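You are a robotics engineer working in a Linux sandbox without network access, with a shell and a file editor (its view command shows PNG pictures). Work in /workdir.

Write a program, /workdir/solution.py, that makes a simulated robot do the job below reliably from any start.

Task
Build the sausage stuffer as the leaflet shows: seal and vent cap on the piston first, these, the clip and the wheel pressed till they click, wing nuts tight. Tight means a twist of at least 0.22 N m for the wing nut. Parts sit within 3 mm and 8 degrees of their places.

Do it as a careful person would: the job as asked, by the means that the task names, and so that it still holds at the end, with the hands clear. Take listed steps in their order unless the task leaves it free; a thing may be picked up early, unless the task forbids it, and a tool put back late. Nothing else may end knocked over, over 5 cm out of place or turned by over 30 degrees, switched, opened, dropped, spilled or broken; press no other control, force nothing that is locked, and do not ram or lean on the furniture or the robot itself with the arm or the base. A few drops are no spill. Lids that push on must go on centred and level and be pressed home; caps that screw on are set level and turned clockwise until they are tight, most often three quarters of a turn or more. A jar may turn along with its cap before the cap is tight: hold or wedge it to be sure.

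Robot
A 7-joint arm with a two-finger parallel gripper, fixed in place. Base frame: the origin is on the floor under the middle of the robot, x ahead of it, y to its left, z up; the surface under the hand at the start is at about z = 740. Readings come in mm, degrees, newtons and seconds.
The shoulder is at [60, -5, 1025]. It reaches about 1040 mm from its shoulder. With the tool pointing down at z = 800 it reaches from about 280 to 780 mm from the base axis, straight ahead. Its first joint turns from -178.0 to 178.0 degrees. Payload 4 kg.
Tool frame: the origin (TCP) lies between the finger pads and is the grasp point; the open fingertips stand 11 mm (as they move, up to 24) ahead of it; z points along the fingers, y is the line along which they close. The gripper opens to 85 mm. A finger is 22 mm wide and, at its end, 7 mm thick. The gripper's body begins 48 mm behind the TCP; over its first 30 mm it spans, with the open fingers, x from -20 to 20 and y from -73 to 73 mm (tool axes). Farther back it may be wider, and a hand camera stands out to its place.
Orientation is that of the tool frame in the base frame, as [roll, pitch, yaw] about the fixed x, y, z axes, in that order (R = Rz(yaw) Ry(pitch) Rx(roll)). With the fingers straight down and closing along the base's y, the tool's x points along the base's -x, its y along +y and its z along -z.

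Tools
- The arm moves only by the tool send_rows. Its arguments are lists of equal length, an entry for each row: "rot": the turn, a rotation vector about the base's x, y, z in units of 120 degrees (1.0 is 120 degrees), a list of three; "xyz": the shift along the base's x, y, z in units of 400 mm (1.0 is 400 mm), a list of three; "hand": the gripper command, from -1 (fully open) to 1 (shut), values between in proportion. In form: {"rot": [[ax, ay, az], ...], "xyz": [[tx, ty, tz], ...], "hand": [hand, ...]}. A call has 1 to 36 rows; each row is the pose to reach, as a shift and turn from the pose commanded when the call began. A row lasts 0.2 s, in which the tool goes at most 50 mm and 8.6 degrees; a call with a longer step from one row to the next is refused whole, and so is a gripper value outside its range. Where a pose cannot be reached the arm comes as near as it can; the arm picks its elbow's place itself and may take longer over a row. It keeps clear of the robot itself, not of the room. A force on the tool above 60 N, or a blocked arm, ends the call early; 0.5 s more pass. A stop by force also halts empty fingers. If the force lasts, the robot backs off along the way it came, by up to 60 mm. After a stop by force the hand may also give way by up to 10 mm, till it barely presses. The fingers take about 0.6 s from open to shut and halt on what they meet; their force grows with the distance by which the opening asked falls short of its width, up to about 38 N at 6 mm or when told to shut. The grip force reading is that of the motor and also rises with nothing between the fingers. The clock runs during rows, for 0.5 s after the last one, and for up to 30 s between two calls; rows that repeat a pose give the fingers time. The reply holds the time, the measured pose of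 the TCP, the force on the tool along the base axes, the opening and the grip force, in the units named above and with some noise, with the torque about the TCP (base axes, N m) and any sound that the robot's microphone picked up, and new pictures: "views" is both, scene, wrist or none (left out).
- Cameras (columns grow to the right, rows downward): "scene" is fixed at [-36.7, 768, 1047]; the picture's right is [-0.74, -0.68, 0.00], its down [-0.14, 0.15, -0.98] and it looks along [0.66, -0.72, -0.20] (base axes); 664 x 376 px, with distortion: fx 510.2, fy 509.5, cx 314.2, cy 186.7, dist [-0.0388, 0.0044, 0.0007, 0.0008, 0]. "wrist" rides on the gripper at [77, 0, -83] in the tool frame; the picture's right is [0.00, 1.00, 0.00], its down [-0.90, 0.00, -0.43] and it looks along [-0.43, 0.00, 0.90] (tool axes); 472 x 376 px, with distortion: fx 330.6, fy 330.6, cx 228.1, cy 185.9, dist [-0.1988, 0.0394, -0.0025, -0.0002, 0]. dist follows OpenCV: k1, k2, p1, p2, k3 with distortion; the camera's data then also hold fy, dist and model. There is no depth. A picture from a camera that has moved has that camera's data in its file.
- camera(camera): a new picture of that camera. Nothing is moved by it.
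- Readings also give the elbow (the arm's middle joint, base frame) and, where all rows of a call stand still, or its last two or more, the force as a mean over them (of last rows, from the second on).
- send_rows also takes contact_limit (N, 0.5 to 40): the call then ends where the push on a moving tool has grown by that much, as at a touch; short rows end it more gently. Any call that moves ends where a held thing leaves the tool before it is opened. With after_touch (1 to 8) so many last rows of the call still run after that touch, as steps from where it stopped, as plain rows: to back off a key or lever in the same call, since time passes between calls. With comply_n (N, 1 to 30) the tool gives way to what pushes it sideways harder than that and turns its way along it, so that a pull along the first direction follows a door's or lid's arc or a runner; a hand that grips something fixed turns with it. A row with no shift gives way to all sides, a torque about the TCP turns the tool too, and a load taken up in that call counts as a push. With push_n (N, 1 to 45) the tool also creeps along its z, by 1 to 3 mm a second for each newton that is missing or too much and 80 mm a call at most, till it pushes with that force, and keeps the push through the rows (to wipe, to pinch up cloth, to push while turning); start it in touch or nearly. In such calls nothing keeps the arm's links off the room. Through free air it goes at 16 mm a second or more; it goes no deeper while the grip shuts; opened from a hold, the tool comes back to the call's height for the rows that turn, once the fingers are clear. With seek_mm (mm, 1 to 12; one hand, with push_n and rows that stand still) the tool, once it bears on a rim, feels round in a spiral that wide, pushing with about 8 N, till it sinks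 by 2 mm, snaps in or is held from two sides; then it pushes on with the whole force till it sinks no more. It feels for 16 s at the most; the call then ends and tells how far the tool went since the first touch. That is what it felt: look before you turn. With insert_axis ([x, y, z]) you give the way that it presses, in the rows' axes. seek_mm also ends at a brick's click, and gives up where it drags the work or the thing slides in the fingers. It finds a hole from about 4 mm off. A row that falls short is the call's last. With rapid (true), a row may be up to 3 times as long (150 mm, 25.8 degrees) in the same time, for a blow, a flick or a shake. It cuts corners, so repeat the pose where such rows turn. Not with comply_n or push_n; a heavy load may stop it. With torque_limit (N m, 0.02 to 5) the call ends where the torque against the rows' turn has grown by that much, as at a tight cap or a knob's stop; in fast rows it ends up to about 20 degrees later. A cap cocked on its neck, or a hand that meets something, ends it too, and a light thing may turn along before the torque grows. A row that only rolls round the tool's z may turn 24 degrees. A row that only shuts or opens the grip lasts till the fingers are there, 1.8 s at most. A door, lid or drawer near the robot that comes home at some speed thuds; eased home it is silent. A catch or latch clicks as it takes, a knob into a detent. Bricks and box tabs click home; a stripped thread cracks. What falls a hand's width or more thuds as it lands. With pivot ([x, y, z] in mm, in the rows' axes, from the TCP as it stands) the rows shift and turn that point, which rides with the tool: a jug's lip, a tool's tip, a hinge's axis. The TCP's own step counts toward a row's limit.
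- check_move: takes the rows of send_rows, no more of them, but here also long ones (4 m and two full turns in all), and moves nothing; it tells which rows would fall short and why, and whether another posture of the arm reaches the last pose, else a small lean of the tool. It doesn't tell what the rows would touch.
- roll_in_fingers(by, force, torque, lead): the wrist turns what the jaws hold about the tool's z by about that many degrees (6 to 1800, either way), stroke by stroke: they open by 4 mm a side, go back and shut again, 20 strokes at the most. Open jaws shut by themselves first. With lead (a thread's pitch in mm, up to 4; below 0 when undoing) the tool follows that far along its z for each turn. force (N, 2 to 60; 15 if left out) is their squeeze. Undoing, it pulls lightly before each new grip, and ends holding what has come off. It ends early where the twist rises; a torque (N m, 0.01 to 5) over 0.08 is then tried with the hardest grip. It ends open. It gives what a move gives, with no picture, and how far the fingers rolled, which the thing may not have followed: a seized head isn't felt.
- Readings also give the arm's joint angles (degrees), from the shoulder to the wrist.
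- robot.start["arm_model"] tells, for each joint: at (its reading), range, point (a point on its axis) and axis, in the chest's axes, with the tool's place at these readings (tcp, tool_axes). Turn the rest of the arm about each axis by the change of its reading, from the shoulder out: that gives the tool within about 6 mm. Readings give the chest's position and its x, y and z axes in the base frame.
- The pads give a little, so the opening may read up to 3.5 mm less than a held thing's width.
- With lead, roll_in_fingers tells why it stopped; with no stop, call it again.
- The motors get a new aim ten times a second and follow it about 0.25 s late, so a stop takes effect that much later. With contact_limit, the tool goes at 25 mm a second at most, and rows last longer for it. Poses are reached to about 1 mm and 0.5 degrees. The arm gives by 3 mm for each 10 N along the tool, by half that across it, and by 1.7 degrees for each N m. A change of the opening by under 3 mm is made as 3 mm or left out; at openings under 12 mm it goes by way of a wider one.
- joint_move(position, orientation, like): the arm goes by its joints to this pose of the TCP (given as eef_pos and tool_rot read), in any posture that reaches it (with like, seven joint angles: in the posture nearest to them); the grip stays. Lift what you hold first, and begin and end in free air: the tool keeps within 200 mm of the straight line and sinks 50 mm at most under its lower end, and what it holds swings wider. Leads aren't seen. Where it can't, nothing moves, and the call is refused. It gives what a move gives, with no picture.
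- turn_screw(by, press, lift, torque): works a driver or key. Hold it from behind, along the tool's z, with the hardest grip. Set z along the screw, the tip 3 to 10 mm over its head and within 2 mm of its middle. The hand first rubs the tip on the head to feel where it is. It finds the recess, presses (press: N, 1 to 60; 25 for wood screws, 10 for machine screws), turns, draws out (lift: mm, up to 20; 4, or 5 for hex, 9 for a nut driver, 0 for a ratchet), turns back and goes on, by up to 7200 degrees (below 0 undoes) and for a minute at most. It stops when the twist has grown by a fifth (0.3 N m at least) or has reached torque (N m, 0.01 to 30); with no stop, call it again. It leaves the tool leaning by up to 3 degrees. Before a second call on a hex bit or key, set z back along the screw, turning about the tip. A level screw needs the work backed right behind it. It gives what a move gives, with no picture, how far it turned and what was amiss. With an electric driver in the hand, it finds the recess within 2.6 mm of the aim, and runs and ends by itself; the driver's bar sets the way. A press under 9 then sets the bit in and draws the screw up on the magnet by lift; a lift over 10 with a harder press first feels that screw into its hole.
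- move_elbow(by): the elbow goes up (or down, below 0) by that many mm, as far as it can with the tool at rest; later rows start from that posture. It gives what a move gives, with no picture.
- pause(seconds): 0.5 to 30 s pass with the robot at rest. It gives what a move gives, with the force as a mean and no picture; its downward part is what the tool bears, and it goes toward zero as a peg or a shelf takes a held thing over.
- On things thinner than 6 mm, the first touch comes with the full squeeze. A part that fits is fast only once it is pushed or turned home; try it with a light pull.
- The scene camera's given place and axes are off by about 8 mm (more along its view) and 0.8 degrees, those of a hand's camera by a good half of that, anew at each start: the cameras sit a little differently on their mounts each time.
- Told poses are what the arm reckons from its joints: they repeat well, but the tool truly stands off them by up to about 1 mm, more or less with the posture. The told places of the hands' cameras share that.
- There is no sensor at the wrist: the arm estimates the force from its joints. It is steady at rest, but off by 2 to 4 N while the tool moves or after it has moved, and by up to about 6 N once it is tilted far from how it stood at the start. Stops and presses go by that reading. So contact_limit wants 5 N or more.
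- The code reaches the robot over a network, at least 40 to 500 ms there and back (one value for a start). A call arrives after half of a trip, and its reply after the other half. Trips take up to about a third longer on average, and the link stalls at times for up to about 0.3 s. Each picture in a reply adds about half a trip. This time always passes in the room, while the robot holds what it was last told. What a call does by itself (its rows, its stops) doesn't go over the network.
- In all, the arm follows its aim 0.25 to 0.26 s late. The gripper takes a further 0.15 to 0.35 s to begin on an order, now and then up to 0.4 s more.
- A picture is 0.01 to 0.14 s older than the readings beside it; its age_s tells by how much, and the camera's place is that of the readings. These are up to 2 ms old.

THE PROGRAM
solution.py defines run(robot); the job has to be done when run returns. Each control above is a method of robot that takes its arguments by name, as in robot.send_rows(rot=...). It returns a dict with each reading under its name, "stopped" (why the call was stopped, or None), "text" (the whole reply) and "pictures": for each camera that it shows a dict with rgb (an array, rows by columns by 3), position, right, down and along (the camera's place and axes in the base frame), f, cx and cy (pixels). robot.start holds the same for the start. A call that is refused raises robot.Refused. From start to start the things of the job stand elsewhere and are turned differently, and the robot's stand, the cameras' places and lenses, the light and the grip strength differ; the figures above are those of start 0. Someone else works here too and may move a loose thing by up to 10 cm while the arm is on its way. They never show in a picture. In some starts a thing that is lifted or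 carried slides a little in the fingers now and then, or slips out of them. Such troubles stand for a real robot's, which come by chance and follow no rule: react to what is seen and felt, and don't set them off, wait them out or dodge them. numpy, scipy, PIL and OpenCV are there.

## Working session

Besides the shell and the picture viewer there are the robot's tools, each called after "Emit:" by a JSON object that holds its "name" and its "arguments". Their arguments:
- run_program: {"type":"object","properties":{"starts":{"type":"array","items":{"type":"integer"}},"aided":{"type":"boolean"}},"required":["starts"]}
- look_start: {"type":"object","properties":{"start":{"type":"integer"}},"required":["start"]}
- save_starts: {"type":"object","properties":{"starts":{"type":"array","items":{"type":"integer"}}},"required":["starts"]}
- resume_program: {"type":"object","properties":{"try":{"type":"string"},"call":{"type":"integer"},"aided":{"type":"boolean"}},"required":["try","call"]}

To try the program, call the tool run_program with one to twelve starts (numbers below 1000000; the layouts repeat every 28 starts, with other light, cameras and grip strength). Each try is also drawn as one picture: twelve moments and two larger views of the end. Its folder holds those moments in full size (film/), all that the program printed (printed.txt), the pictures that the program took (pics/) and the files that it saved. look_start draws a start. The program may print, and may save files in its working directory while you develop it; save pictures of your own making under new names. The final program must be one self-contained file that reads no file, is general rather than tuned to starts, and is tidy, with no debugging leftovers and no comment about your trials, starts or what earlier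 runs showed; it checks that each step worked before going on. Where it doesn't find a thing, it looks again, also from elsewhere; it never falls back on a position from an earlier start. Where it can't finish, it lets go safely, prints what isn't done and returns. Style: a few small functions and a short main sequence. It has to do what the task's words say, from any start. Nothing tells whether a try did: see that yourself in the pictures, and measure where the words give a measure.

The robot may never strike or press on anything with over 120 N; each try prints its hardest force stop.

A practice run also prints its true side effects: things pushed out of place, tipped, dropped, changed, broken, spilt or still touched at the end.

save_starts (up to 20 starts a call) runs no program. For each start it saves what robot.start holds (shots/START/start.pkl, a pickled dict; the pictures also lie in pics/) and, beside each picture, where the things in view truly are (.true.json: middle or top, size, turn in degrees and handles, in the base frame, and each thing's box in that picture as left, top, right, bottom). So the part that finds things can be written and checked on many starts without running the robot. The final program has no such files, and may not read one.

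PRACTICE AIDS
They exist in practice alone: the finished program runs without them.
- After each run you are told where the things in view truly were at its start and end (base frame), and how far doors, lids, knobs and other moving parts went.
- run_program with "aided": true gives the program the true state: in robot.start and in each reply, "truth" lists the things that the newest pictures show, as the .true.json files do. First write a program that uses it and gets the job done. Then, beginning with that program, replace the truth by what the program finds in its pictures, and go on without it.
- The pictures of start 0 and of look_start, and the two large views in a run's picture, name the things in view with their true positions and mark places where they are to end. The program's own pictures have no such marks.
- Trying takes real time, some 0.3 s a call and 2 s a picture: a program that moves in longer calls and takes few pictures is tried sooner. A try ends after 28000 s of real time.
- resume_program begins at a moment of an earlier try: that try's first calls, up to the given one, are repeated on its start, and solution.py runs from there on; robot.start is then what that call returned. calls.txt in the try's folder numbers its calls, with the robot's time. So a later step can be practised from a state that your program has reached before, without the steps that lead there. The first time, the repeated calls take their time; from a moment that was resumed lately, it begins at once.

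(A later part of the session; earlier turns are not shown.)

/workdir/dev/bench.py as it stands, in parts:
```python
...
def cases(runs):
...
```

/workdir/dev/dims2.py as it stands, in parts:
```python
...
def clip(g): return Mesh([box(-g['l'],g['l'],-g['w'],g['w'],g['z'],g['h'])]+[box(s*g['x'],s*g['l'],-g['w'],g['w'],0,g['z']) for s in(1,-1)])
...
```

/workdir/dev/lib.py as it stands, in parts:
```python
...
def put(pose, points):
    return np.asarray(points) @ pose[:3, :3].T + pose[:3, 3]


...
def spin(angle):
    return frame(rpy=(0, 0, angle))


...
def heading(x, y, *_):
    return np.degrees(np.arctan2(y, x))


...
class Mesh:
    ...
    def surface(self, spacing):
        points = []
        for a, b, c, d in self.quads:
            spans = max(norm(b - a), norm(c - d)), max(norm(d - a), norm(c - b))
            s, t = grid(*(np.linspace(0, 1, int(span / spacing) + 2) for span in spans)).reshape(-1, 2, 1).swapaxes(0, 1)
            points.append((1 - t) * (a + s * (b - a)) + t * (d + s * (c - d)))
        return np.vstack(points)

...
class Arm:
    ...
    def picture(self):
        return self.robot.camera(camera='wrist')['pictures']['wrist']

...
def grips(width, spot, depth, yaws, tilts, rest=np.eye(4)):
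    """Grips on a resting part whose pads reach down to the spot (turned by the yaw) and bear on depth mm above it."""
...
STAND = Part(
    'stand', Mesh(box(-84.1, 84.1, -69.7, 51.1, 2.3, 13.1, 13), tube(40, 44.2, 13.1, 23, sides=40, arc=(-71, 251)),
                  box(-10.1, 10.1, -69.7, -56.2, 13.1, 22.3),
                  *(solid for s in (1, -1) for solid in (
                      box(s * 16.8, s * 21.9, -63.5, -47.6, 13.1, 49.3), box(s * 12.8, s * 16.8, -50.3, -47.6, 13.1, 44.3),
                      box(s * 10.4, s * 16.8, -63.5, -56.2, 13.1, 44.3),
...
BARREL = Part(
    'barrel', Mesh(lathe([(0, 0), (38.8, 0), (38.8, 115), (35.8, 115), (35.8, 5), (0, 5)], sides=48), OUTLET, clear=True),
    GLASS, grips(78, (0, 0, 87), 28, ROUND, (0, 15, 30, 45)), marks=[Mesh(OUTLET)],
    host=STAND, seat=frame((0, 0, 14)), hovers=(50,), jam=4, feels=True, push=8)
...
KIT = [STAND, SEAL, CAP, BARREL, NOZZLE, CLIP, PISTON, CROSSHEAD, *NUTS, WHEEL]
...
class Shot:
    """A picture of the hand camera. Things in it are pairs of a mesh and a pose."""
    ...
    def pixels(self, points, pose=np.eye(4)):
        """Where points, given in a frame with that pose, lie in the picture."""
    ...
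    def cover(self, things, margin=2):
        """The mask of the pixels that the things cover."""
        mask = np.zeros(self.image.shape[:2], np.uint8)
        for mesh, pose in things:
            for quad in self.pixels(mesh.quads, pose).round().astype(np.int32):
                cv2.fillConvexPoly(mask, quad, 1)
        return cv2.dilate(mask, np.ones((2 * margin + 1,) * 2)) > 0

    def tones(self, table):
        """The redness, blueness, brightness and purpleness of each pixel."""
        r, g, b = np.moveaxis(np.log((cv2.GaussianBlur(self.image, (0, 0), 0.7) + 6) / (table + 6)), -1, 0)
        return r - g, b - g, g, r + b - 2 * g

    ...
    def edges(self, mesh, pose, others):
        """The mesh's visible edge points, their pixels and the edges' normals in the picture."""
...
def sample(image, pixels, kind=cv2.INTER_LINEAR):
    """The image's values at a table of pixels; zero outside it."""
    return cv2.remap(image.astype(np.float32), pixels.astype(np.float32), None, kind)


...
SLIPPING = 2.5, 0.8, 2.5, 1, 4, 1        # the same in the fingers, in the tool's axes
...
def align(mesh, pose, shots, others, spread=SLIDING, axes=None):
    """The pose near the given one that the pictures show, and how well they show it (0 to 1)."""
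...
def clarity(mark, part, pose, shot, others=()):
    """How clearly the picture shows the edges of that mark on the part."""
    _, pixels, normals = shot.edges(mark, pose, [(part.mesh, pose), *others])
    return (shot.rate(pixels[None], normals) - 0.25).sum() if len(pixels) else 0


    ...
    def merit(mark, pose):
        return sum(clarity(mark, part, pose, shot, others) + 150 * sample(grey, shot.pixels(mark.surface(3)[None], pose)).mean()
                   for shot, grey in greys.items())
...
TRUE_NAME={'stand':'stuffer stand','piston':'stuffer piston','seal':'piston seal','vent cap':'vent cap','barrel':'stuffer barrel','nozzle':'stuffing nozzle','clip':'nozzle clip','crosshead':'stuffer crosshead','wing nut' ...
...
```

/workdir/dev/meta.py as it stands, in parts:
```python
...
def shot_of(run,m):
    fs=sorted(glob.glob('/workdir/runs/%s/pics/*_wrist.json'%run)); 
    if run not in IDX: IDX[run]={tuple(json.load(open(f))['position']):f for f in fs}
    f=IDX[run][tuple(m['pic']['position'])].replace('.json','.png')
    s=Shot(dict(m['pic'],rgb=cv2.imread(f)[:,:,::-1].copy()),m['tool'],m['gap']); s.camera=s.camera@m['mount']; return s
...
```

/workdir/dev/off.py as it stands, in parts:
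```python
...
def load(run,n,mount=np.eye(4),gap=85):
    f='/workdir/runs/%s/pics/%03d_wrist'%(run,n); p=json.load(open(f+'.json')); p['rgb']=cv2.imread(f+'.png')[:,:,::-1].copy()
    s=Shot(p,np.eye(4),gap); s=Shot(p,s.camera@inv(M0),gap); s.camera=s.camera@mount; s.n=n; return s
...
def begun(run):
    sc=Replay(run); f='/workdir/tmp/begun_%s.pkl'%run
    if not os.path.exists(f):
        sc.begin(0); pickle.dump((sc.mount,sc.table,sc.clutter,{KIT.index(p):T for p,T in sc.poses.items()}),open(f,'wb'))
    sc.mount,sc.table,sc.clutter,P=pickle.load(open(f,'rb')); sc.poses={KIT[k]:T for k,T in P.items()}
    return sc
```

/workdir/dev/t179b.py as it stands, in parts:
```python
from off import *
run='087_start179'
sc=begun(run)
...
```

View /tmp/sheet.jpg

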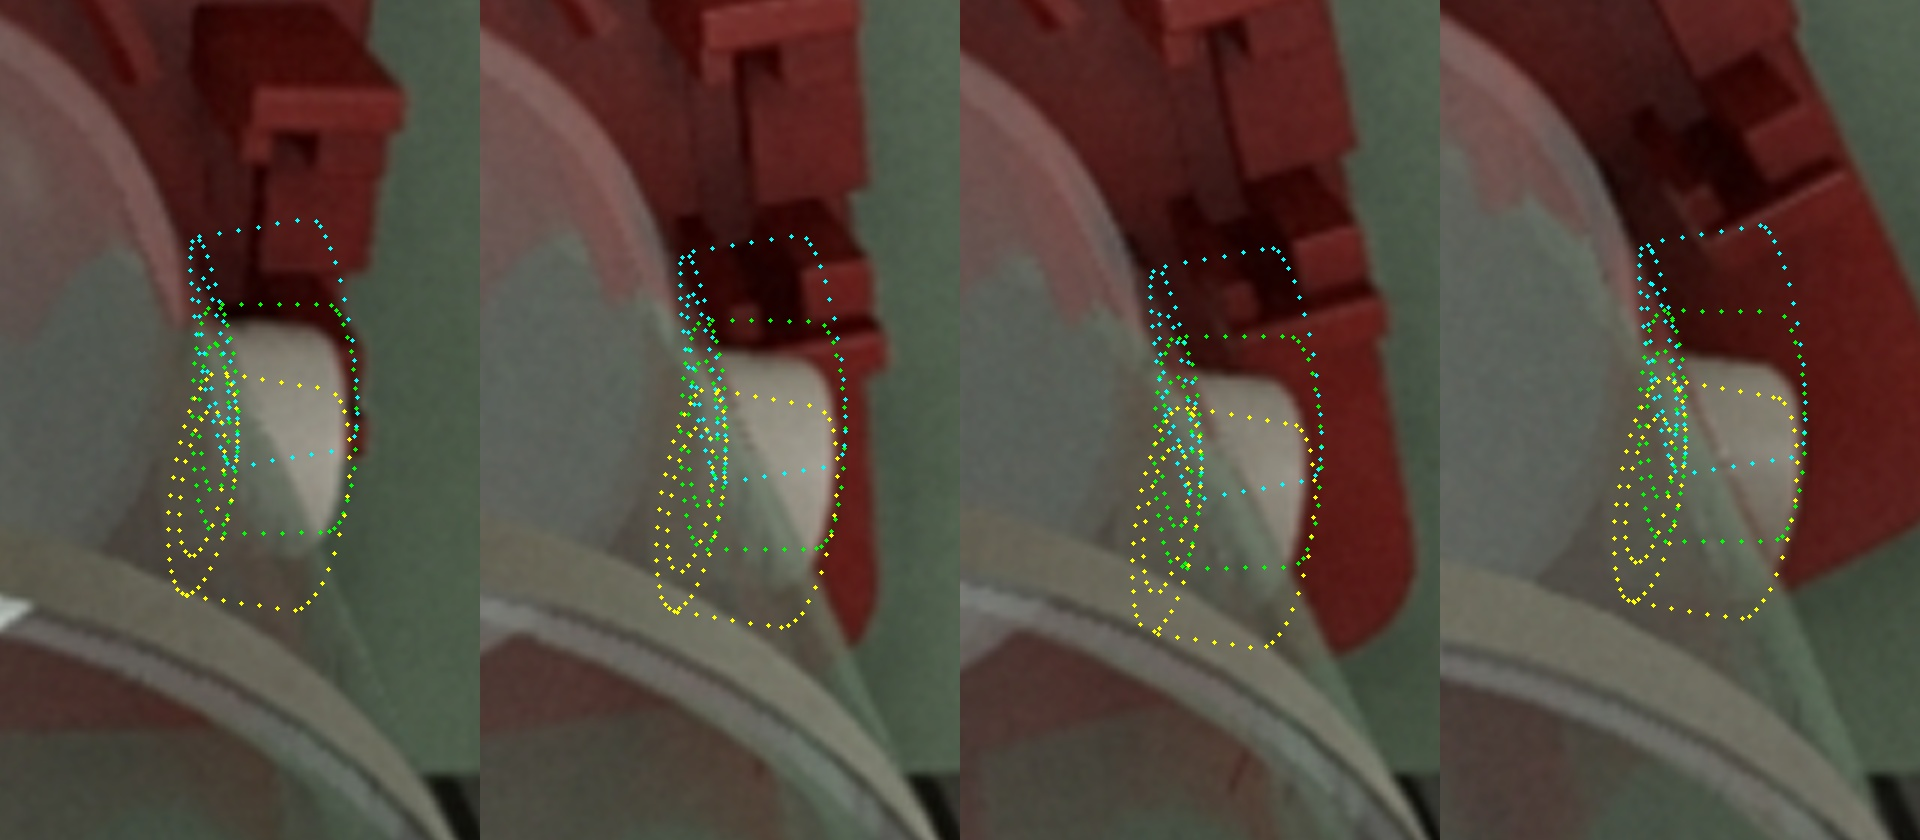

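```bash
cd /workdir; cat dev/log.py; ls runs | sed 's/_start.*//' | uniq -c | tail -30; ls runs/086_start158 | head -20; ls dev
```

```text
# ======== logging add-on
LOG=open('log.txt','w'); CTX=dict(depth=0,arm=None,fitter=None,n=0,truth=None,meta=[],loud=False,locating=0)
def log(*a):
    print('%4d %6.0f'%(CTX['n'],CTX['arm'].reply['t'] if CTX['arm'] else 0),' '*CTX['depth']+' '.join(map(str,a)),file=LOG,flush=True)
def brief(a):
    if isinstance(a,Part): return a.name+(str(NUTS.index(a)) if a in NUTS else '')
    if isinstance(a,np.ndarray) and a.shape==(4,4): return fmt(a)
    if isinstance(a,Grip): return 'grip(%.0f)'%a.width
    if isinstance(a,(int,float,bool,np.floating,np.bool_)): return '%.4g'%a
    if isinstance(a,np.ndarray) and a.size<7: return vec(a)
    return ''
def trace(cls,name,loud=False,result=False):
    f=getattr(cls,name)
    def g(self,*a,**k):
        if cls is Fitter: CTX['fitter']=self
        log(name,*map(brief,a)); CTX['depth']+=1; was=CTX['loud']; CTX['loud']=loud or was; t=time.process_time()
        try:
            r=f(self,*a,**k)
            if result: log('->',brief(r))
            return r
        except Trouble as e:
            if not getattr(e,'told',0): log('TROUBLE',e,'gap',CTX['arm'].gap); e.told=1
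            raise
        finally: CTX['depth']-=1; CTX['loud']=was
    setattr(cls,name,g)
for n in 'right take pick set_down recover shelve clear draw_stand fetch insert fit tamp tighten mount release flip_seal shift_seal'.split(): trace(Fitter,n)
for n in 'begin sweep find upend'.split(): trace(Scene,n)
trace(Scene,'confirm',result=True)
trace(Arm,'bear',True); trace(Arm,'lower',True); trace(Arm,'turn',True); trace(Arm,'wring',True); trace(Arm,'feel',True)
_note=Arm.note
def note(self,o):
    CTX['arm']=self
    try: return _note(self,o)
    finally:
        if CTX['loud'] or o['stopped'] or o.get('heard'): log('.',fmt(self.pose),'F',vec(self.force),'Tz %.2f'%o['ft_torque'][2],'gap',o['finger_gap'],o.get('heard',''),(o['stopped'] or '')[:50],o['text'].split('first touch')[-1][:30].replace('\n',' ') if CTX.get('text') else '')
Arm.note=note
class Enough(BaseException): pass
class Counted:
    def __init__(self,robot): self.r=robot; self.start=robot.start; self.Refused=robot.Refused
    def __getattr__(self,name):
        def f(**k):
            CTX['n']+=1
            if CTX['n']>LIMIT: raise Enough
            try: o=getattr(self.r,name)(**k)
            except self.Refused as e: log('REFUSED',name,e,k if name=='joint_move' else '',vec(CTX['arm'].angles)); raise
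            if name=='camera': CTX['truth']=o.get('truth')
            return o
        return f
def versus(part,pose):
    if not part: return ''
    c=[t for t in CTX['truth'] or [] if t['name']==TRUE_NAME[part.name]]
    if not c: return ''
    b=part.mesh.bounds.mean(0); m=put(pose,b); t=min(c,key=lambda t:norm(m-t['centre']))
    return 'est-true %s yaw %.0f/%.0f tilt %s'%(vec(m-t['centre']),heading(*pose[:,0]),t['yaw'],t['tilt'])
def owner(mesh):
    sc=CTX['fitter'].scene if CTX['fitter'] else None
    return next((p for p in KIT if p.mesh.solids[0] is mesh.solids[0]),None)
_align=align
def align(mesh,pose,shots,others,*a,**k):
    new,m=_align(mesh,pose,shots,others,*a,**k); p=owner(mesh); CTX['last']=new
    if not CTX['locating']:
        log('align',brief(p),'d',vec(change(pose,new)),'m %.2f'%m,fmt(new),versus(p,new))
        snap(shots,mesh,new,others,p)
    else: CTX['cands'].append('%.2f+%.2f'%(CTX['fill'],m))
    return new,m
_tumble=tumble
def tumble(*a):
    r=_tumble(*a); CTX['cands'][-1]+='/%.2f'%r[1]; return r
def snap(shots,mesh,new,others,p):
    sc=CTX['fitter'].scene
    if len(shots)<5: cv2.imwrite('v%04d_%s.jpg'%(CTX['n'],brief(p).replace(' ','')),np.hstack([overlay(s,[(mesh,new)],others) for s in shots]),[cv2.IMWRITE_JPEG_QUALITY,88])
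_spot=spot
def spot(*a):
    for pose,fill in _spot(*a):
        if fill<=.4 and CTX['locating']: CTX['cands'].append('%.2f'%fill)
        yield pose,fill
_guesses=Scene.guesses
def guesses(*a):
    for pose,fill in _guesses(*a):
        CTX['fill']=fill
        yield pose,fill
Scene.guesses=guesses
_locate=Scene.locate
def locate(self,part,shots,*a):
    sides=a[2] if len(a)>2 else []
    CTX['locating']=1; CTX['cands']=[]; old=self.poses.get(part)
    r=_locate(self,part,shots,*a); CTX['locating']=0
    log('locate',brief(part),' '.join(CTX['cands']),*([fmt(self.poses[part]),versus(part,self.poses[part]) if len(shots)==1 else ''] if r else ['NOT FOUND']))
    if r: snap([*shots,*sides],self.mesh(part),self.poses[part],self.things(part).values(),part)
    return r
Scene.locate=locate
_carry=Fitter.carry; _reaches=Arm.reaches
def reaches(self,poses):
    r=_reaches(self,poses); CTX['checks']+=1; CTX['way']=poses if r else None; return r
Arm.reaches=reaches
def carry(self,goal,drop):
    CTX['checks']=0; a=self.arm; p0,q0=a.pose,a.angles; load=put(self.held,self.scene.mesh(self.part).surface(6)); name=brief(self.part)
    try: _carry(self,goal,drop)
    finally:
        w=CTX.get('way')
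        log('CARRY',name,'checks',CTX['checks'],'from',fmt(p0),'to',fmt(goal),'q',vec(q0,0),vec(a.angles,0),'elbow',a.reply['elbow'][2],
            'h '+vec([put(p,load)[:,2].min()-TABLE for p in w[::2]],0) if w else 'HIGH')
Fitter.carry=carry
_sight=Fitter.sight
def sight(self):
    old=self.held; s=_sight(self); p,u,_=s.edges(self.scene.mesh(self.part),s.tool@old,[])
    log('SIGHT',brief(self.part),'px %.1f'%norm(s.pixels(p,CTX['last'])-u,axis=1).mean(),'old',versus(self.part,s.tool@old),'fit',versus(self.part,s.tool@self.held)); return s
Fitter.sight=sight
_insert=Fitter.insert
def insert(self,part,seat):
    r=_insert(self,part,seat); log('IN',brief(part),vec(change(self.scene.poses[part.host]@seat@inv(self.held),self.arm.pose))); return r
Fitter.insert=insert
_feel=Arm.feel
def feel(self):
    CTX['text']=1
    try: return _feel(self)
    finally: CTX['text']=0
Arm.feel=feel
_take=Fitter.take
def take(self,part,grip):
    r=_take(self,part,grip); log('TOOK gap',self.arm.gap,'of',grip.width,fmt(self.arm.pose),vec(change(inv(grip.pose),r))); return r
Fitter.take=take
_hollow=hollow
def hollow(pose,shots):
    r=_hollow(pose,shots); log('hollow %.2f'%r,fmt(pose)); return r
_cal=calibrate
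def calibrate(pose,shots):
    r=_cal(pose,shots); log('calibrate',fmt(r[0]),vec(change(np.eye(4),r[1])),'m %.2f'%r[2]); return r
_shoot=Scene.shoot
def shoot(self):
    s=_shoot(self); f=CTX['fitter']
    CTX['meta'].append(dict(n=CTX['n'],pic={k:v for k,v in s.picture.items() if k!='rgb'},tool=s.tool,gap=self.arm.gap,mount=self.mount,table=self.table,truth=CTX['truth'],
        poses={KIT.index(p):T for p,T in self.poses.items()},upset=[KIT.index(p) for p in self.upset],fitted=[KIT.index(p) for p in self.fitted],held=f.held,part=KIT.index(f.part) if f.part else None))
    pickle.dump(CTX['meta'],open('meta.pkl','wb'))
    return s
Scene.shoot=shoot
_init=Fitter.__init__
def init(self,robot):
    CTX['fitter']=self; _init(self,robot)
    if STATE:
        sc=self.scene; S=pickle.loads(zlib.decompress(base64.b64decode(STATE))); CTX['n']=CTX['from']=S['n']
        sc.mount,sc.table,sc.clutter=S['mount'],S['table'],np.float32(S['clutter']).repeat(2,0).repeat(2,1); sc.poses={KIT[k]:T for k,T in S['poses'].items()}
        sc.fitted=tuple(KIT[k] for k in S['fitted']); self.seats={KIT[k]:T for k,T in S['seats'].items()}; self.arm.opening=S['opening']; CTX['skip']=S['step']
Fitter.__init__=init
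_persist=persist
def persist(fitter,name,step):
    sc=fitter.scene; CTX['step']=CTX.get('step',-1)+1
    if CTX['step']<CTX.get('skip',0): return True
    pickle.dump(dict(step=CTX['step'],n=CTX['n'],mount=sc.mount,table=sc.table,clutter=np.uint16(sc.clutter[::2,::2]),poses={KIT.index(p):T for p,T in sc.poses.items()},fitted=[KIT.index(p) for p in sc.fitted],
        seats={KIT.index(p):T for p,T in fitter.seats.items()},opening=fitter.arm.opening),open('state_%04d.pkl'%CTX['n'],'wb'))
    log('=====',name,'cpu %.0f'%time.process_time())
    return _persist(fitter,name,step)
import zlib,base64,warnings; warnings.filterwarnings('ignore',message='Gimbal')
LIMIT=2500; STATE=None; _run=run
def run(robot):
    try: _run(Counted(robot))
    except Enough: print('cut at the call limit')
    log('end cpu %.0f'%time.process_time())
      1 058
      1 059
      1 060
     12 061
      6 062
      6 063
      6 064
      2 065
      1 066
      2 067
      4 068
      6 069
     12 070
      1 071
      1 072
      1 073
      1 074
     12 075
      1 076
      1 077
      1 078
      1 079
      1 080
      1 081
      1 082
      1 083
      1 084
      1 085
     12 086
     12 087
calls.txt
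film
film.png
log.txt
meta.pkl
pics
printed.txt
solution.py
state_0000.pkl
state_0050.pkl
state_0125.pkl
state_0272.pkl
state_0358.pkl
state_0396.pkl
state_0435.pkl
state_0491.pkl
state_0523.pkl
state_0645.pkl
state_0778.pkl
state_0821.pkl
b1.py
b2.py
b3.py
b4.py
b5.py
b6.py
b7.py
b8.py
base.py
bench.py
bench4.py
blob.py
cam.py
col.py
dbg.py
dims.py
dims2.py
dims3.py
drift.py
drop.py
drop2.py
drop3.py
dry.py
dry2.py
e1.py
e2.py
e3.py
e4.py
e_.py
ed.py
feas.py
lay.py
lib.py
log.py
m.py
meta.py
mont.py
o.py
o1.py
o2.py
o3.py
o4.py
o5.py
ob.py
ob2.py
ob3.py
ob4.py
ob5.py
ob6.py
ob7.py
off.py
p1.py
p2.py
p_cem.py
ring.py
s1.py
s2.py
sheet.py
show.sh
sight.py
slips.py
t1.py
t10.py
t11.py
t12.py
t13.py
t14.py
t15.py
t16.py
t17.py
t179.py
t179b.py
t18.py
t19.py
t2.py
t20.py
t21.py
t22.py
t23.py
t24.py
t25.py
t3.py
t4.py
t5.py
t6.py
t7.py
t8.py
t9.py
t_.py
tampres.sh
tip.py
tp.py
trav.py
truths.py
v.py
verdict.py
vis.py
x1.py
x2.py
x3.py
x4.py
x5.py
x6.py
x7.py
x8.py
x9.py
```

```bash
cd /workdir; cat dev/meta.py; for b in 061 062 063 064 068 069 075 086; do grep -H "SIGHT barrel" runs/${b}_*/log.txt | sed 's/runs\///; s/\/log.txt://; s/est-true//g' | cut -c1-170; done | head -90
```

```text
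from lib import *
import glob,os
def metas(run):
    return pickle.load(open('/workdir/runs/%s/meta.pkl'%run,'rb'))
def shot_of(run,m):
    fs=sorted(glob.glob('/workdir/runs/%s/pics/*_wrist.json'%run)); 
    if run not in IDX: IDX[run]={tuple(json.load(open(f))['position']):f for f in fs}
    f=IDX[run][tuple(m['pic']['position'])].replace('.json','.png')
    s=Shot(dict(m['pic'],rgb=cv2.imread(f)[:,:,::-1].copy()),m['tool'],m['gap']); s.camera=s.camera@m['mount']; return s
IDX={}
def crop(s,point,half=30,scale=4,im=None):
    u=s.pixels(point).round().astype(int); im=s.picture['rgb'][:,:,::-1] if im is None else im
    c=np.pad(im,((half,half),(half,half),(0,0)))[u[1]:u[1]+2*half,u[0]:u[0]+2*half]
    return cv2.resize(c,None,fx=scale,fy=scale,interpolation=cv2.INTER_CUBIC)
061_start110 367    776    SIGHT barrel px 2.1 old  (-0.2 0.3 -0.3) yaw -89/-89 tilt 0 fit  (-0.9 0.5 -0.3) yaw -89/-89 tilt 0
061_start111 478    868    SIGHT barrel px 1.6 old  (-0.1 0.4 0.3) yaw -94/-94 tilt 1 fit  (0.6 0.4 0.3) yaw -93/-94 tilt 1
061_start1142115   4519    SIGHT barrel px 1.0 old  (0.0 -0.1 0.1) yaw -89/-89 tilt 0 fit  (-0.1 -0.1 0.1) yaw -89/-89 tilt 0
061_start115 285    509    SIGHT barrel px 1.2 old  (0.2 -0.3 -0.1) yaw -89/-90 tilt 0 fit  (0.4 -0.1 -0.1) yaw -90/-90 tilt 0
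061_start125 434    920    SIGHT barrel px 5.2 old  (-0.5 -0.8 1.2) yaw -88/-87 tilt 0 fit  (-0.3 0.8 -1.2) yaw -86/-87 tilt 0
061_start126 299    524    SIGHT barrel px 2.5 old  (0.8 -1.7 -0.7) yaw -70/-71 tilt 0 fit  (0.1 -2.2 -0.7) yaw -70/-71 tilt 0
061_start127 356    691    SIGHT barrel px 2.5 old  (0.1 -0.1 -0.0) yaw -88/-90 tilt 0 fit  (-1.0 -0.4 -0.0) yaw -88/-90 tilt 0
061_start128 416    801    SIGHT barrel px 1.0 old  (-0.8 0.4 0.1) yaw -88/-88 tilt 0 fit  (-0.5 0.2 0.1) yaw -88/-88 tilt 0
061_start129 305    600    SIGHT barrel px 1.7 old  (-0.2 0.1 0.4) yaw -89/-89 tilt 0 fit  (0.6 -0.7 0.4) yaw -88/-89 tilt 0
061_start130 323    677    SIGHT barrel px 1.0 old  (0.2 -0.3 -0.7) yaw -89/-89 tilt 0 fit  (0.3 -0.3 -0.7) yaw -89/-89 tilt 0
061_start22 330    644    SIGHT barrel px 0.6 old  (0.4 0.3 2.7) yaw -89/-85 tilt 1 fit  (0.1 0.1 2.7) yaw -89/-85 tilt 1
061_start22 342    677    SIGHT barrel px 7.7 old  (1.3 -2.0 2.0) yaw -88/-85 tilt 4 fit  (0.3 -0.5 4.0) yaw -88/-85 tilt 4
061_start22 355    702    SIGHT barrel px 4.5 old  (0.8 -1.5 3.1) yaw -88/-85 tilt 2 fit  (0.2 -0.6 0.1) yaw -87/-85 tilt 2
061_start25 493    840    SIGHT barrel px 2.3 old  (0.3 0.7 -0.1) yaw -86/-86 tilt 1 fit  (1.3 0.5 -0.1) yaw -86/-86 tilt 1
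075_start146 346    688    SIGHT barrel px 2.4 old  (-0.2 1.1 0.1) yaw -114/-113 tilt 0 fit  (0.7 0.2 0.1) yaw -113/-113 tilt 0
075_start147 420    770    SIGHT barrel px 1.9 old  (-0.1 0.7 1.0) yaw -104/-108 tilt 1 fit  (0.5 0.4 1.0) yaw -104/-108 tilt 1
075_start148 359    657    SIGHT barrel px 2.4 old  (-0.3 0.2 1.2) yaw -98/-102 tilt 1 fit  (0.2 0.2 1.2) yaw -100/-102 tilt 1
075_start149 445    812    SIGHT barrel px 0.4 old  (0.3 -0.5 0.5) yaw -88/-88 tilt 0 fit  (0.1 -0.5 0.5) yaw -88/-88 tilt 0
075_start150 308    598    SIGHT barrel px 0.9 old  (-0.9 0.2 0.2) yaw -84/-84 tilt 0 fit  (-1.3 0.3 0.2) yaw -84/-84 tilt 0
075_start151 348    633    SIGHT barrel px 1.2 old  (-0.8 -0.1 7.9) yaw -107/-100 tilt 0 fit  (-1.3 -1.0 7.9) yaw -97/-100 tilt 0
075_start151 361    669    SIGHT barrel px 2.3 old  (-1.1 -2.5 6.9) yaw -107/-109 tilt 2 fit  (-1.8 -2.2 6.9) yaw -107/-109 tilt 2
075_start151 370    689    SIGHT barrel px 2.1 old  (-1.4 -0.5 6.5) yaw -107/-109 tilt 1 fit  (-0.7 -0.8 6.5) yaw -107/-109 tilt 1
075_start151 387    728    SIGHT barrel px 2.1 old  (-0.9 -0.8 5.4) yaw -107/-109 tilt 2 fit  (-1.1 -0.7 5.4) yaw -107/-109 tilt 2
075_start151 400    764    SIGHT barrel px 2.1 old  (-1.6 -1.6 7.8) yaw -107/-109 tilt 2 fit  (-1.5 -1.7 7.8) yaw -107/-109 tilt 2
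075_start151 411    796    SIGHT barrel px 1.6 old  (-1.3 -1.0 6.9) yaw -107/-110 tilt 1 fit  (-1.3 -1.0 6.9) yaw -107/-110 tilt 1
075_start151 420    828    SIGHT barrel px 2.6 old  (-1.3 -0.4 8.8) yaw -107/-110 tilt 1 fit  (-1.5 -0.7 7.2) yaw -106/-110 tilt 1
075_start151 437    855    SIGHT barrel px 11.5 old  (0.4 1.0 8.1) yaw -107/-111 tilt 2 fit  (-0.9 -1.1 2.9) yaw -110/-111 tilt 2
075_start152 284    633    SIGHT barrel px 2.0 old  (-1.0 -0.4 0.1) yaw -68/-67 tilt 0 fit  (-1.5 -0.4 0.1) yaw -67/-67 tilt 0
075_start153 739   1499    SIGHT barrel px 2.0 old  (-0.5 -1.8 -0.0) yaw -86/-118 tilt 0 fit  (-0.5 -1.8 -0.0) yaw -86/-118 tilt 0
075_start153 754   1541    SIGHT barrel px 2.7 old  (-0.3 -1.5 -0.3) yaw -87/-120 tilt 0 fit  (-0.7 -3.1 -2.2) yaw -88/-120 tilt 0
075_start154 307    601    SIGHT barrel px 2.4 old  (0.1 0.4 0.0) yaw -70/-70 tilt 0 fit  (0.9 1.3 0.0) yaw -70/-70 tilt 0
075_start155 496    899    SIGHT barrel px 0.7 old  (0.2 -0.3 0.2) yaw -88/-85 tilt 0 fit  (0.0 -0.5 0.2) yaw -86/-85 tilt 0
075_start156 617   1083    SIGHT barrel px 1.4 old  (-0.1 -0.1 -0.2) yaw -89/-88 tilt 0 fit  (0.7 -0.5 -0.2) yaw -89/-88 tilt 0
075_start157 291    528    SIGHT barrel px 1.6 old  (-0.4 0.2 0.6) yaw -89/-89 tilt 0 fit  (0.4 -0.7 0.6) yaw -88/-89 tilt 0
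086_start158 345    648    SIGHT barrel px 1.8 old  (0.5 -0.3 0.4) yaw -89/-89 tilt 0 fit  (-0.4 -0.6 0.4) yaw -89/-89 tilt 0
086_start159 338    590    SIGHT barrel px 0.6 old  (0.1 -0.0 -0.7) yaw -80/-80 tilt 0 fit  (0.3 0.1 -0.7) yaw -81/-80 tilt 0
086_start160 325    607    SIGHT barrel px 1.6 old  (0.1 -0.7 0.3) yaw -74/-74 tilt 0 fit  (1.2 -0.6 0.3) yaw -74/-74 tilt 0
086_start161 377    718    SIGHT barrel px 0.6 old  (0.1 0.5 -0.4) yaw -81/-81 tilt 1 fit  (-0.4 0.5 -0.4) yaw -80/-81 tilt 1
086_start162 497    962    SIGHT barrel px 0.5 old  (-0.6 -0.0 0.1) yaw -88/-88 tilt 0 fit  (-0.4 -0.1 0.1) yaw -88/-88 tilt 0
086_start163 352    656    SIGHT barrel px 0.7 old  (1.2 0.2 0.1) yaw -125/-125 tilt 0 fit  (1.2 0.1 0.1) yaw -124/-125 tilt 0
086_start164 390    710    SIGHT barrel px 0.8 old  (0.1 0.6 -0.0) yaw -97/-98 tilt 1 fit  (0.5 0.3 -0.0) yaw -97/-98 tilt 1
086_start165 569    965    SIGHT barrel px 1.2 old  (-0.3 0.9 -0.1) yaw -87/-88 tilt 0 fit  (0.3 0.7 -0.1) yaw -87/-88 tilt 0
086_start166 322    586    SIGHT barrel px 1.8 old  (0.4 0.3 1.4) yaw -89/-93 tilt 1 fit  (0.6 0.2 1.4) yaw -89/-93 tilt 1
086_start167 472    872    SIGHT barrel px 1.2 old  (-0.9 -0.5 -0.1) yaw -93/-93 tilt 1 fit  (-0.6 -0.7 -0.1) yaw -93/-93 tilt 1
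086_start168 282    552    SIGHT barrel px 2.0 old  (-0.2 -1.3 0.0) yaw -89/-89 tilt 0 fit  (-0.0 -1.1 0.0) yaw -90/-89 tilt 0
086_start169 293    506    SIGHT barrel px 1.8 old  (0.4 -1.0 -0.1) yaw -69/-70 tilt 0 fit  (1.3 -1.1 -0.1) yaw -69/-70 tilt 0
```

```bash
cd /workdir/dev; export OMP_NUM_THREADS=1 OPENBLAS_NUM_THREADS=1; cat > hb.py <<'E'
from meta import *
import off
B=KIT.index(BARREL); cases=[]
for f in sorted(glob.glob('/workdir/runs/0[5-8]*/meta.pkl')):
    run=f.split('/')[-2]
    try: M=pickle.load(open(f,'rb'))
    except Exception as e: continue
    for m in M:
        if m.get('part')==B and m.get('truth') and m.get('held') is not None:
            t=[t for t in m['truth'] if t['name']==TRUE_NAME['barrel']]
            if not t or t[0]['tilt']>10 or m['gap']>80 or m['gap']<70: continue
            try: s=shot_of(run,m)
            except Exception as e: continue
            pose,match=align(BARREL.mesh,s.tool@m['held'],[s],[],SLIPPING,s.tool)
            err=(t[0]['yaw']-heading(*pose[:,0])+180)%360-180
            cases.append(dict(name='%s/%d'%(run,m['n']),pic=s.picture,tool=s.tool,cam=s.camera,gap=m['gap'],table=m['table'],pose=pose@spin(err),err=err,stand=m['poses'][0]))
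sc=off.begun('087_start179')
for n,e in ((396,-2.5),(409,-4),(423,-5),(439,-5),(453,-6),(469,-6)):
    s=off.load('087_start179',n,sc.mount,77)
    pose,match=align(BARREL.mesh,s.tool@inv(BARREL.grips[0].pose),[s],[],SLIPPING,s.tool)
    cases.append(dict(name='179/%d'%n,pic=s.picture,tool=s.tool,cam=s.camera,gap=77,table=sc.table,pose=pose@spin(e),err=e,stand=sc.poses[STAND]))
pickle.dump(cases,open('/workdir/tmp/hb.pkl','wb')); print(len(cases)); print([round(c['err']) for c in cases])
ims=[]
for c in cases:
    s=Shot(c['pic'],c['tool'],c['gap']); s.camera=c['cam']
    im=s.picture['rgb'][:,:,::-1].copy(); im=cv2.resize(im,None,fx=2,fy=2,interpolation=cv2.INTER_CUBIC)
    _,px,_=s.edges(BARREL.marks[0],c['pose'],[(BARREL.mesh,c['pose'])])
    for p in px[::3]: im[tuple((p[::-1]*2+.5).astype(int))]=(0,255,0)
    u=(2*s.pixels(put(c['pose'],(0,-45,18)))).astype(int); im=np.pad(im,((70,70),(70,70),(0,0)))[u[1]:u[1]+140,u[0]:u[0]+140].copy()
    cv2.putText(im,'%d'%len(ims),(2,12),0,.4,(0,255,255)); ims.append(im)
while len(ims)%12: ims.append(0*ims[0])
cv2.imwrite('/tmp/sheet.jpg',np.vstack([np.hstack(ims[i:i+12]) for i in range(0,len(ims),12)]))
E
time python3 hb.py
```

```text
78
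[1, 3, 0, 0, 1, 0, -4, -7, -7, -7, -8, -8, -8, -1, -6, -1, 0, -1, 0, 0, 0, 0, 0, 0, 1, 0, -1, 0, 0, 0, 3, 3, 3, 0, 0, 0, -4, -4, 0, 0, 7, -2, -2, -3, -3, -3, -3, -4, 0, -31, -32, 0, 2, 5, 0, 0, -30, -31, -30, 0, 0, 0, 0, 0, 0, -1, -1, -1, -4, 0, 0, -1, -2, -4, -5, -5, -6, -6]
real	1m0.721s
user	0m49.458s
sys	0m5.679s
```

View /tmp/sheet.jpg

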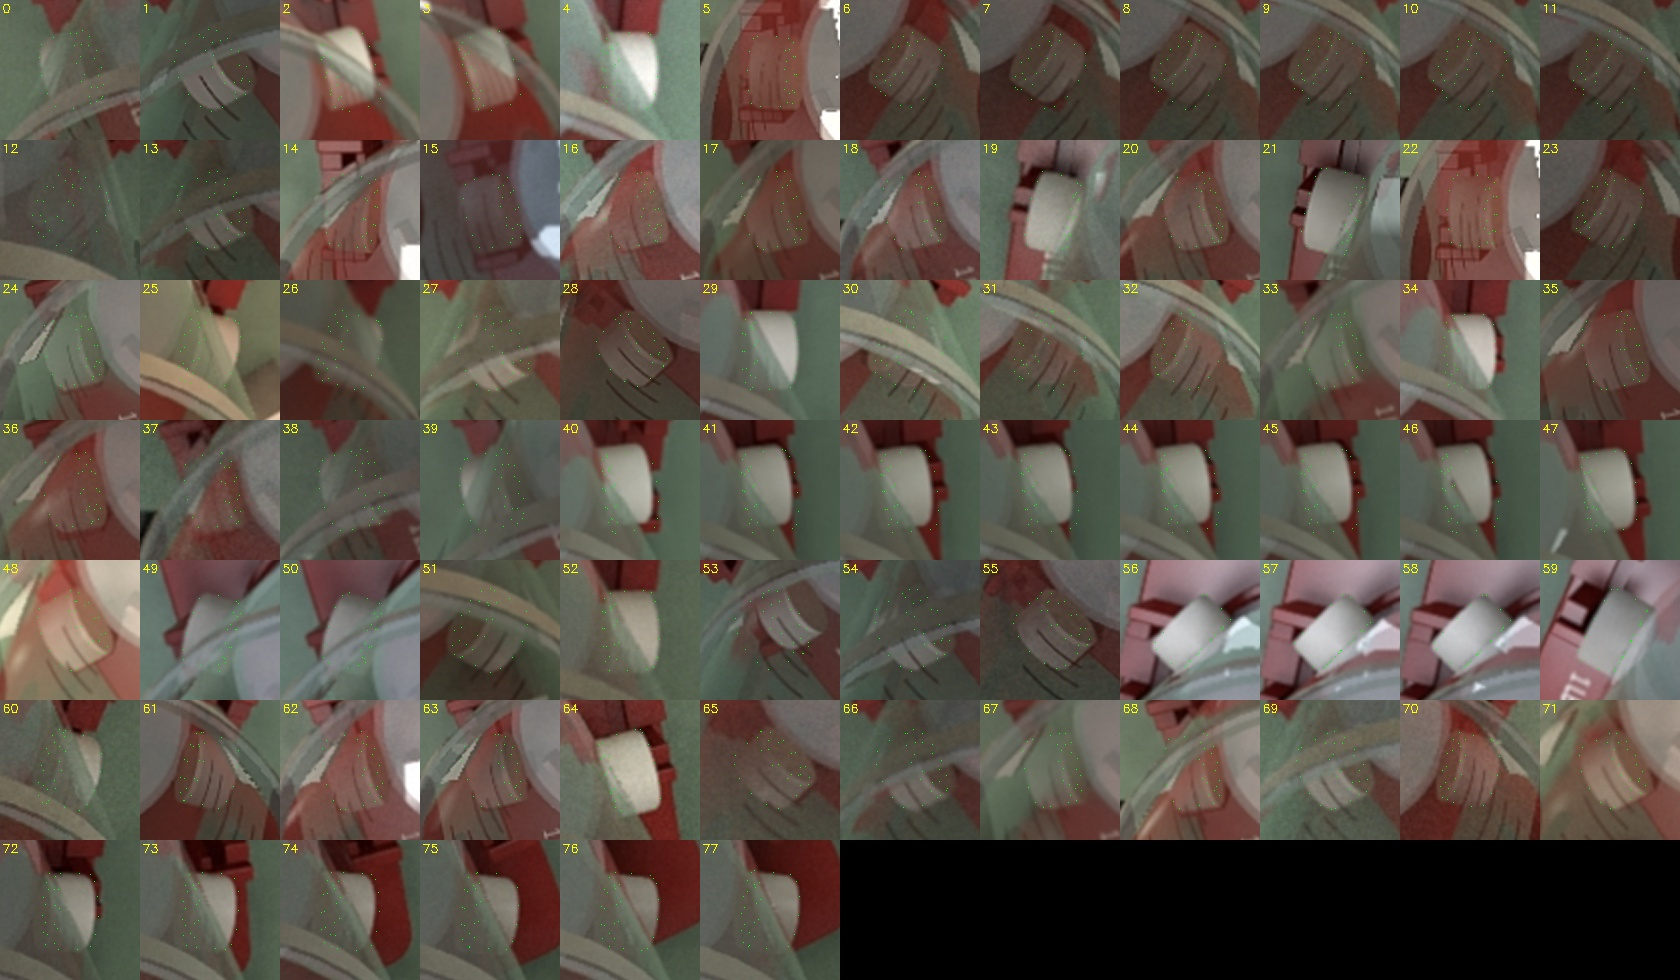

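```bash
cd /workdir/dev; export OMP_NUM_THREADS=1 OPENBLAS_NUM_THREADS=1; cat > hb2.py <<'E'
from lib import *
cases=pickle.load(open('/workdir/tmp/hb.pkl','rb'))
turns=np.arange(-24,24.1,1); F=[]
mark=BARREL.marks[0]
for c in cases:
    s=Shot(c['pic'],c['tool'],c['gap']); s.camera=c['cam']
    red,blue,g,purple=s.tones(c['table'])
    f={}
    f['clar']=[clarity(mark,BARREL,c['pose']@spin(t),s) for t in turns]
    for k,im in dict(g=g,b=blue+g,red=red,gc=g.clip(-1,.3)).items():
        f[k]=[sample(im,s.pixels(mark.surface(3)[None],c['pose']@spin(t))).mean() for t in turns]
    # side polarity: brightness just inside minus just outside the two flanks
    pol=[];pol2=[]
    for t in turns:
        P=c['pose']@spin(t)
        a=s.cover([(mark,P)],0); ins=a&~cv2.erode(np.uint8(a),np.ones((7,7))).astype(bool); out=s.cover([(mark,P)],3)&~a
        pol.append(g[ins].mean()-g[out].mean()); pol2.append(g[a].mean()-g[out].mean())
    f['pol']=pol; f['pol2']=pol2
    F.append({k:np.array(v) for k,v in f.items()})
pickle.dump((turns,F),open('/workdir/tmp/hbf.pkl','wb'))
E
time python3 hb2.py; cat > hb3.py <<'E'
import pickle,numpy as np
turns,F=pickle.load(open('/workdir/tmp/hbf.pkl','rb'))
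def score(name,merit):
    E=[]
    for f in F:
        m=merit(f); e=[]
        for off in (-6,-3,0,3,6):
            w=abs(turns-off)<=10
            mm=m[w]-PRI*abs(turns[w]-off); e.append(turns[w][mm.argmax()])
        E.append(e)
    E=abs(np.array(E)); print('%-22s mean %.2f  >3: %d  >5: %d  bad at 0:'%(name,E.mean(),(E>3).sum(),(E>5).sum()),[(i,int(e[2])) for i,e in enumerate(E) if e[2]>3])
for PRI in (0,.3,.6):
    print('prior',PRI)
    score('clar',lambda f:f['clar'])
    for k in (20,50,100): score('clar+%d g'%k,lambda f:f['clar']+k*f['g'])
    for k in (30,60,120,240): score('clar+%d pol'%k,lambda f:f['clar']+k*f['pol'])
    for k in (30,60,120): score('clar+%d pol2'%k,lambda f:f['clar']+k*f['pol2'])
    score('pol',lambda f:120*f['pol'])
E
python3 hb3.py
```

```text
prior 0
clar                   mean 2.17  >3: 44  >5: 31  bad at 0: [(26, 10), (30, 8), (31, 9), (45, 4), (51, 7), (53, 4), (75, 10)]
clar+20 g              mean 1.56  >3: 22  >5: 11  bad at 0: [(30, 7), (31, 5), (51, 6), (53, 4)]
clar+50 g              mean 1.44  >3: 19  >5: 9  bad at 0: [(30, 10), (31, 4), (51, 6), (53, 4)]
clar+100 g             mean 1.34  >3: 15  >5: 5  bad at 0: [(30, 10), (31, 4), (53, 4)]
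clar+30 pol            mean 1.54  >3: 22  >5: 12  bad at 0: [(30, 8), (31, 5), (51, 7), (53, 4)]
clar+60 pol            mean 1.31  >3: 19  >5: 9  bad at 0: [(30, 8), (31, 5), (51, 7), (53, 4)]
clar+120 pol           mean 1.24  >3: 15  >5: 5  bad at 0: [(30, 8), (31, 5), (53, 4)]
clar+240 pol           mean 1.31  >3: 21  >5: 8  bad at 0: [(9, 5), (10, 4), (30, 8), (31, 5)]
clar+30 pol2           mean 1.50  >3: 20  >5: 12  bad at 0: [(30, 7), (31, 9), (51, 7), (53, 4)]
clar+60 pol2           mean 1.53  >3: 24  >5: 12  bad at 0: [(11, 5), (30, 7), (31, 10), (51, 6), (53, 4)]
clar+120 pol2          mean 1.60  >3: 25  >5: 13  bad at 0: [(11, 5), (30, 10), (31, 10), (51, 6), (53, 4)]
pol                    mean 1.79  >3: 45  >5: 25  bad at 0: [(0, 5), (9, 5), (10, 4), (11, 7), (12, 10), (14, 4), (30, 8), (31, 10), (32, 10)]
prior 0.3
clar                   mean 2.04  >3: 40  >5: 26  bad at 0: [(30, 7), (31, 5), (51, 7), (53, 4)]
clar+20 g              mean 1.49  >3: 22  >5: 11  bad at 0: [(30, 7), (31, 4), (51, 6), (53, 4)]
clar+50 g              mean 1.42  >3: 19  >5: 9  bad at 0: [(30, 10), (31, 4), (51, 6), (53, 4)]
clar+100 g             mean 1.33  >3: 16  >5: 5  bad at 0: [(30, 9), (31, 4), (53, 4)]
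clar+30 pol            mean 1.40  >3: 20  >5: 10  bad at 0: [(30, 7), (31, 5), (51, 7), (53, 4)]
clar+60 pol            mean 1.35  >3: 19  >5: 9  bad at 0: [(30, 7), (31, 5), (51, 7), (53, 4)]
clar+120 pol           mean 1.23  >3: 16  >5: 5  bad at 0: [(30, 8), (31, 5), (53, 4)]
clar+240 pol           mean 1.30  >3: 22  >5: 8  bad at 0: [(10, 4), (30, 8), (31, 5)]
clar+30 pol2           mean 1.44  >3: 24  >5: 10  bad at 0: [(30, 7), (31, 5), (51, 6), (53, 4)]
clar+60 pol2           mean 1.45  >3: 21  >5: 10  bad at 0: [(30, 7), (31, 5), (51, 6), (53, 4)]
clar+120 pol2          mean 1.57  >3: 26  >5: 13  bad at 0: [(11, 5), (30, 9), (31, 10), (51, 6), (53, 4)]
pol                    mean 1.76  >3: 43  >5: 24  bad at 0: [(0, 5), (9, 5), (10, 4), (14, 4), (30, 8), (32, 10)]
prior 0.6
clar                   mean 1.94  >3: 41  >5: 26  bad at 0: [(30, 7), (31, 5), (51, 6), (53, 4)]
clar+20 g              mean 1.51  >3: 24  >5: 14  bad at 0: [(30, 7), (31, 4), (51, 6), (53, 4)]
clar+50 g              mean 1.36  >3: 16  >5: 8  bad at 0: [(30, 9), (31, 4)]
clar+100 g             mean 1.34  >3: 15  >5: 6  bad at 0: [(30, 9), (31, 4)]
clar+30 pol            mean 1.39  >3: 23  >5: 12  bad at 0: [(30, 7), (31, 4), (51, 6), (53, 4)]
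clar+60 pol            mean 1.36  >3: 23  >5: 10  bad at 0: [(30, 7), (31, 4), (51, 6), (53, 4)]
clar+120 pol           mean 1.23  >3: 19  >5: 6  bad at 0: [(30, 7), (31, 4), (53, 4)]
clar+240 pol           mean 1.25  >3: 20  >5: 7  bad at 0: [(30, 8), (31, 4)]
clar+30 pol2           mean 1.43  >3: 26  >5: 12  bad at 0: [(30, 7), (31, 4), (51, 6), (53, 4)]
clar+60 pol2           mean 1.43  >3: 26  >5: 11  bad at 0: [(30, 7), (31, 4), (51, 6), (53, 4)]
clar+120 pol2          mean 1.56  >3: 24  >5: 12  bad at 0: [(11, 5), (30, 8), (31, 10), (53, 4)]
pol                    mean 1.55  >3: 37  >5: 25  bad at 0: [(0, 4), (9, 4), (14, 4), (30, 7), (32, 10)]
real	0m10.872s
user	0m10.220s
sys	0m0.204s
```

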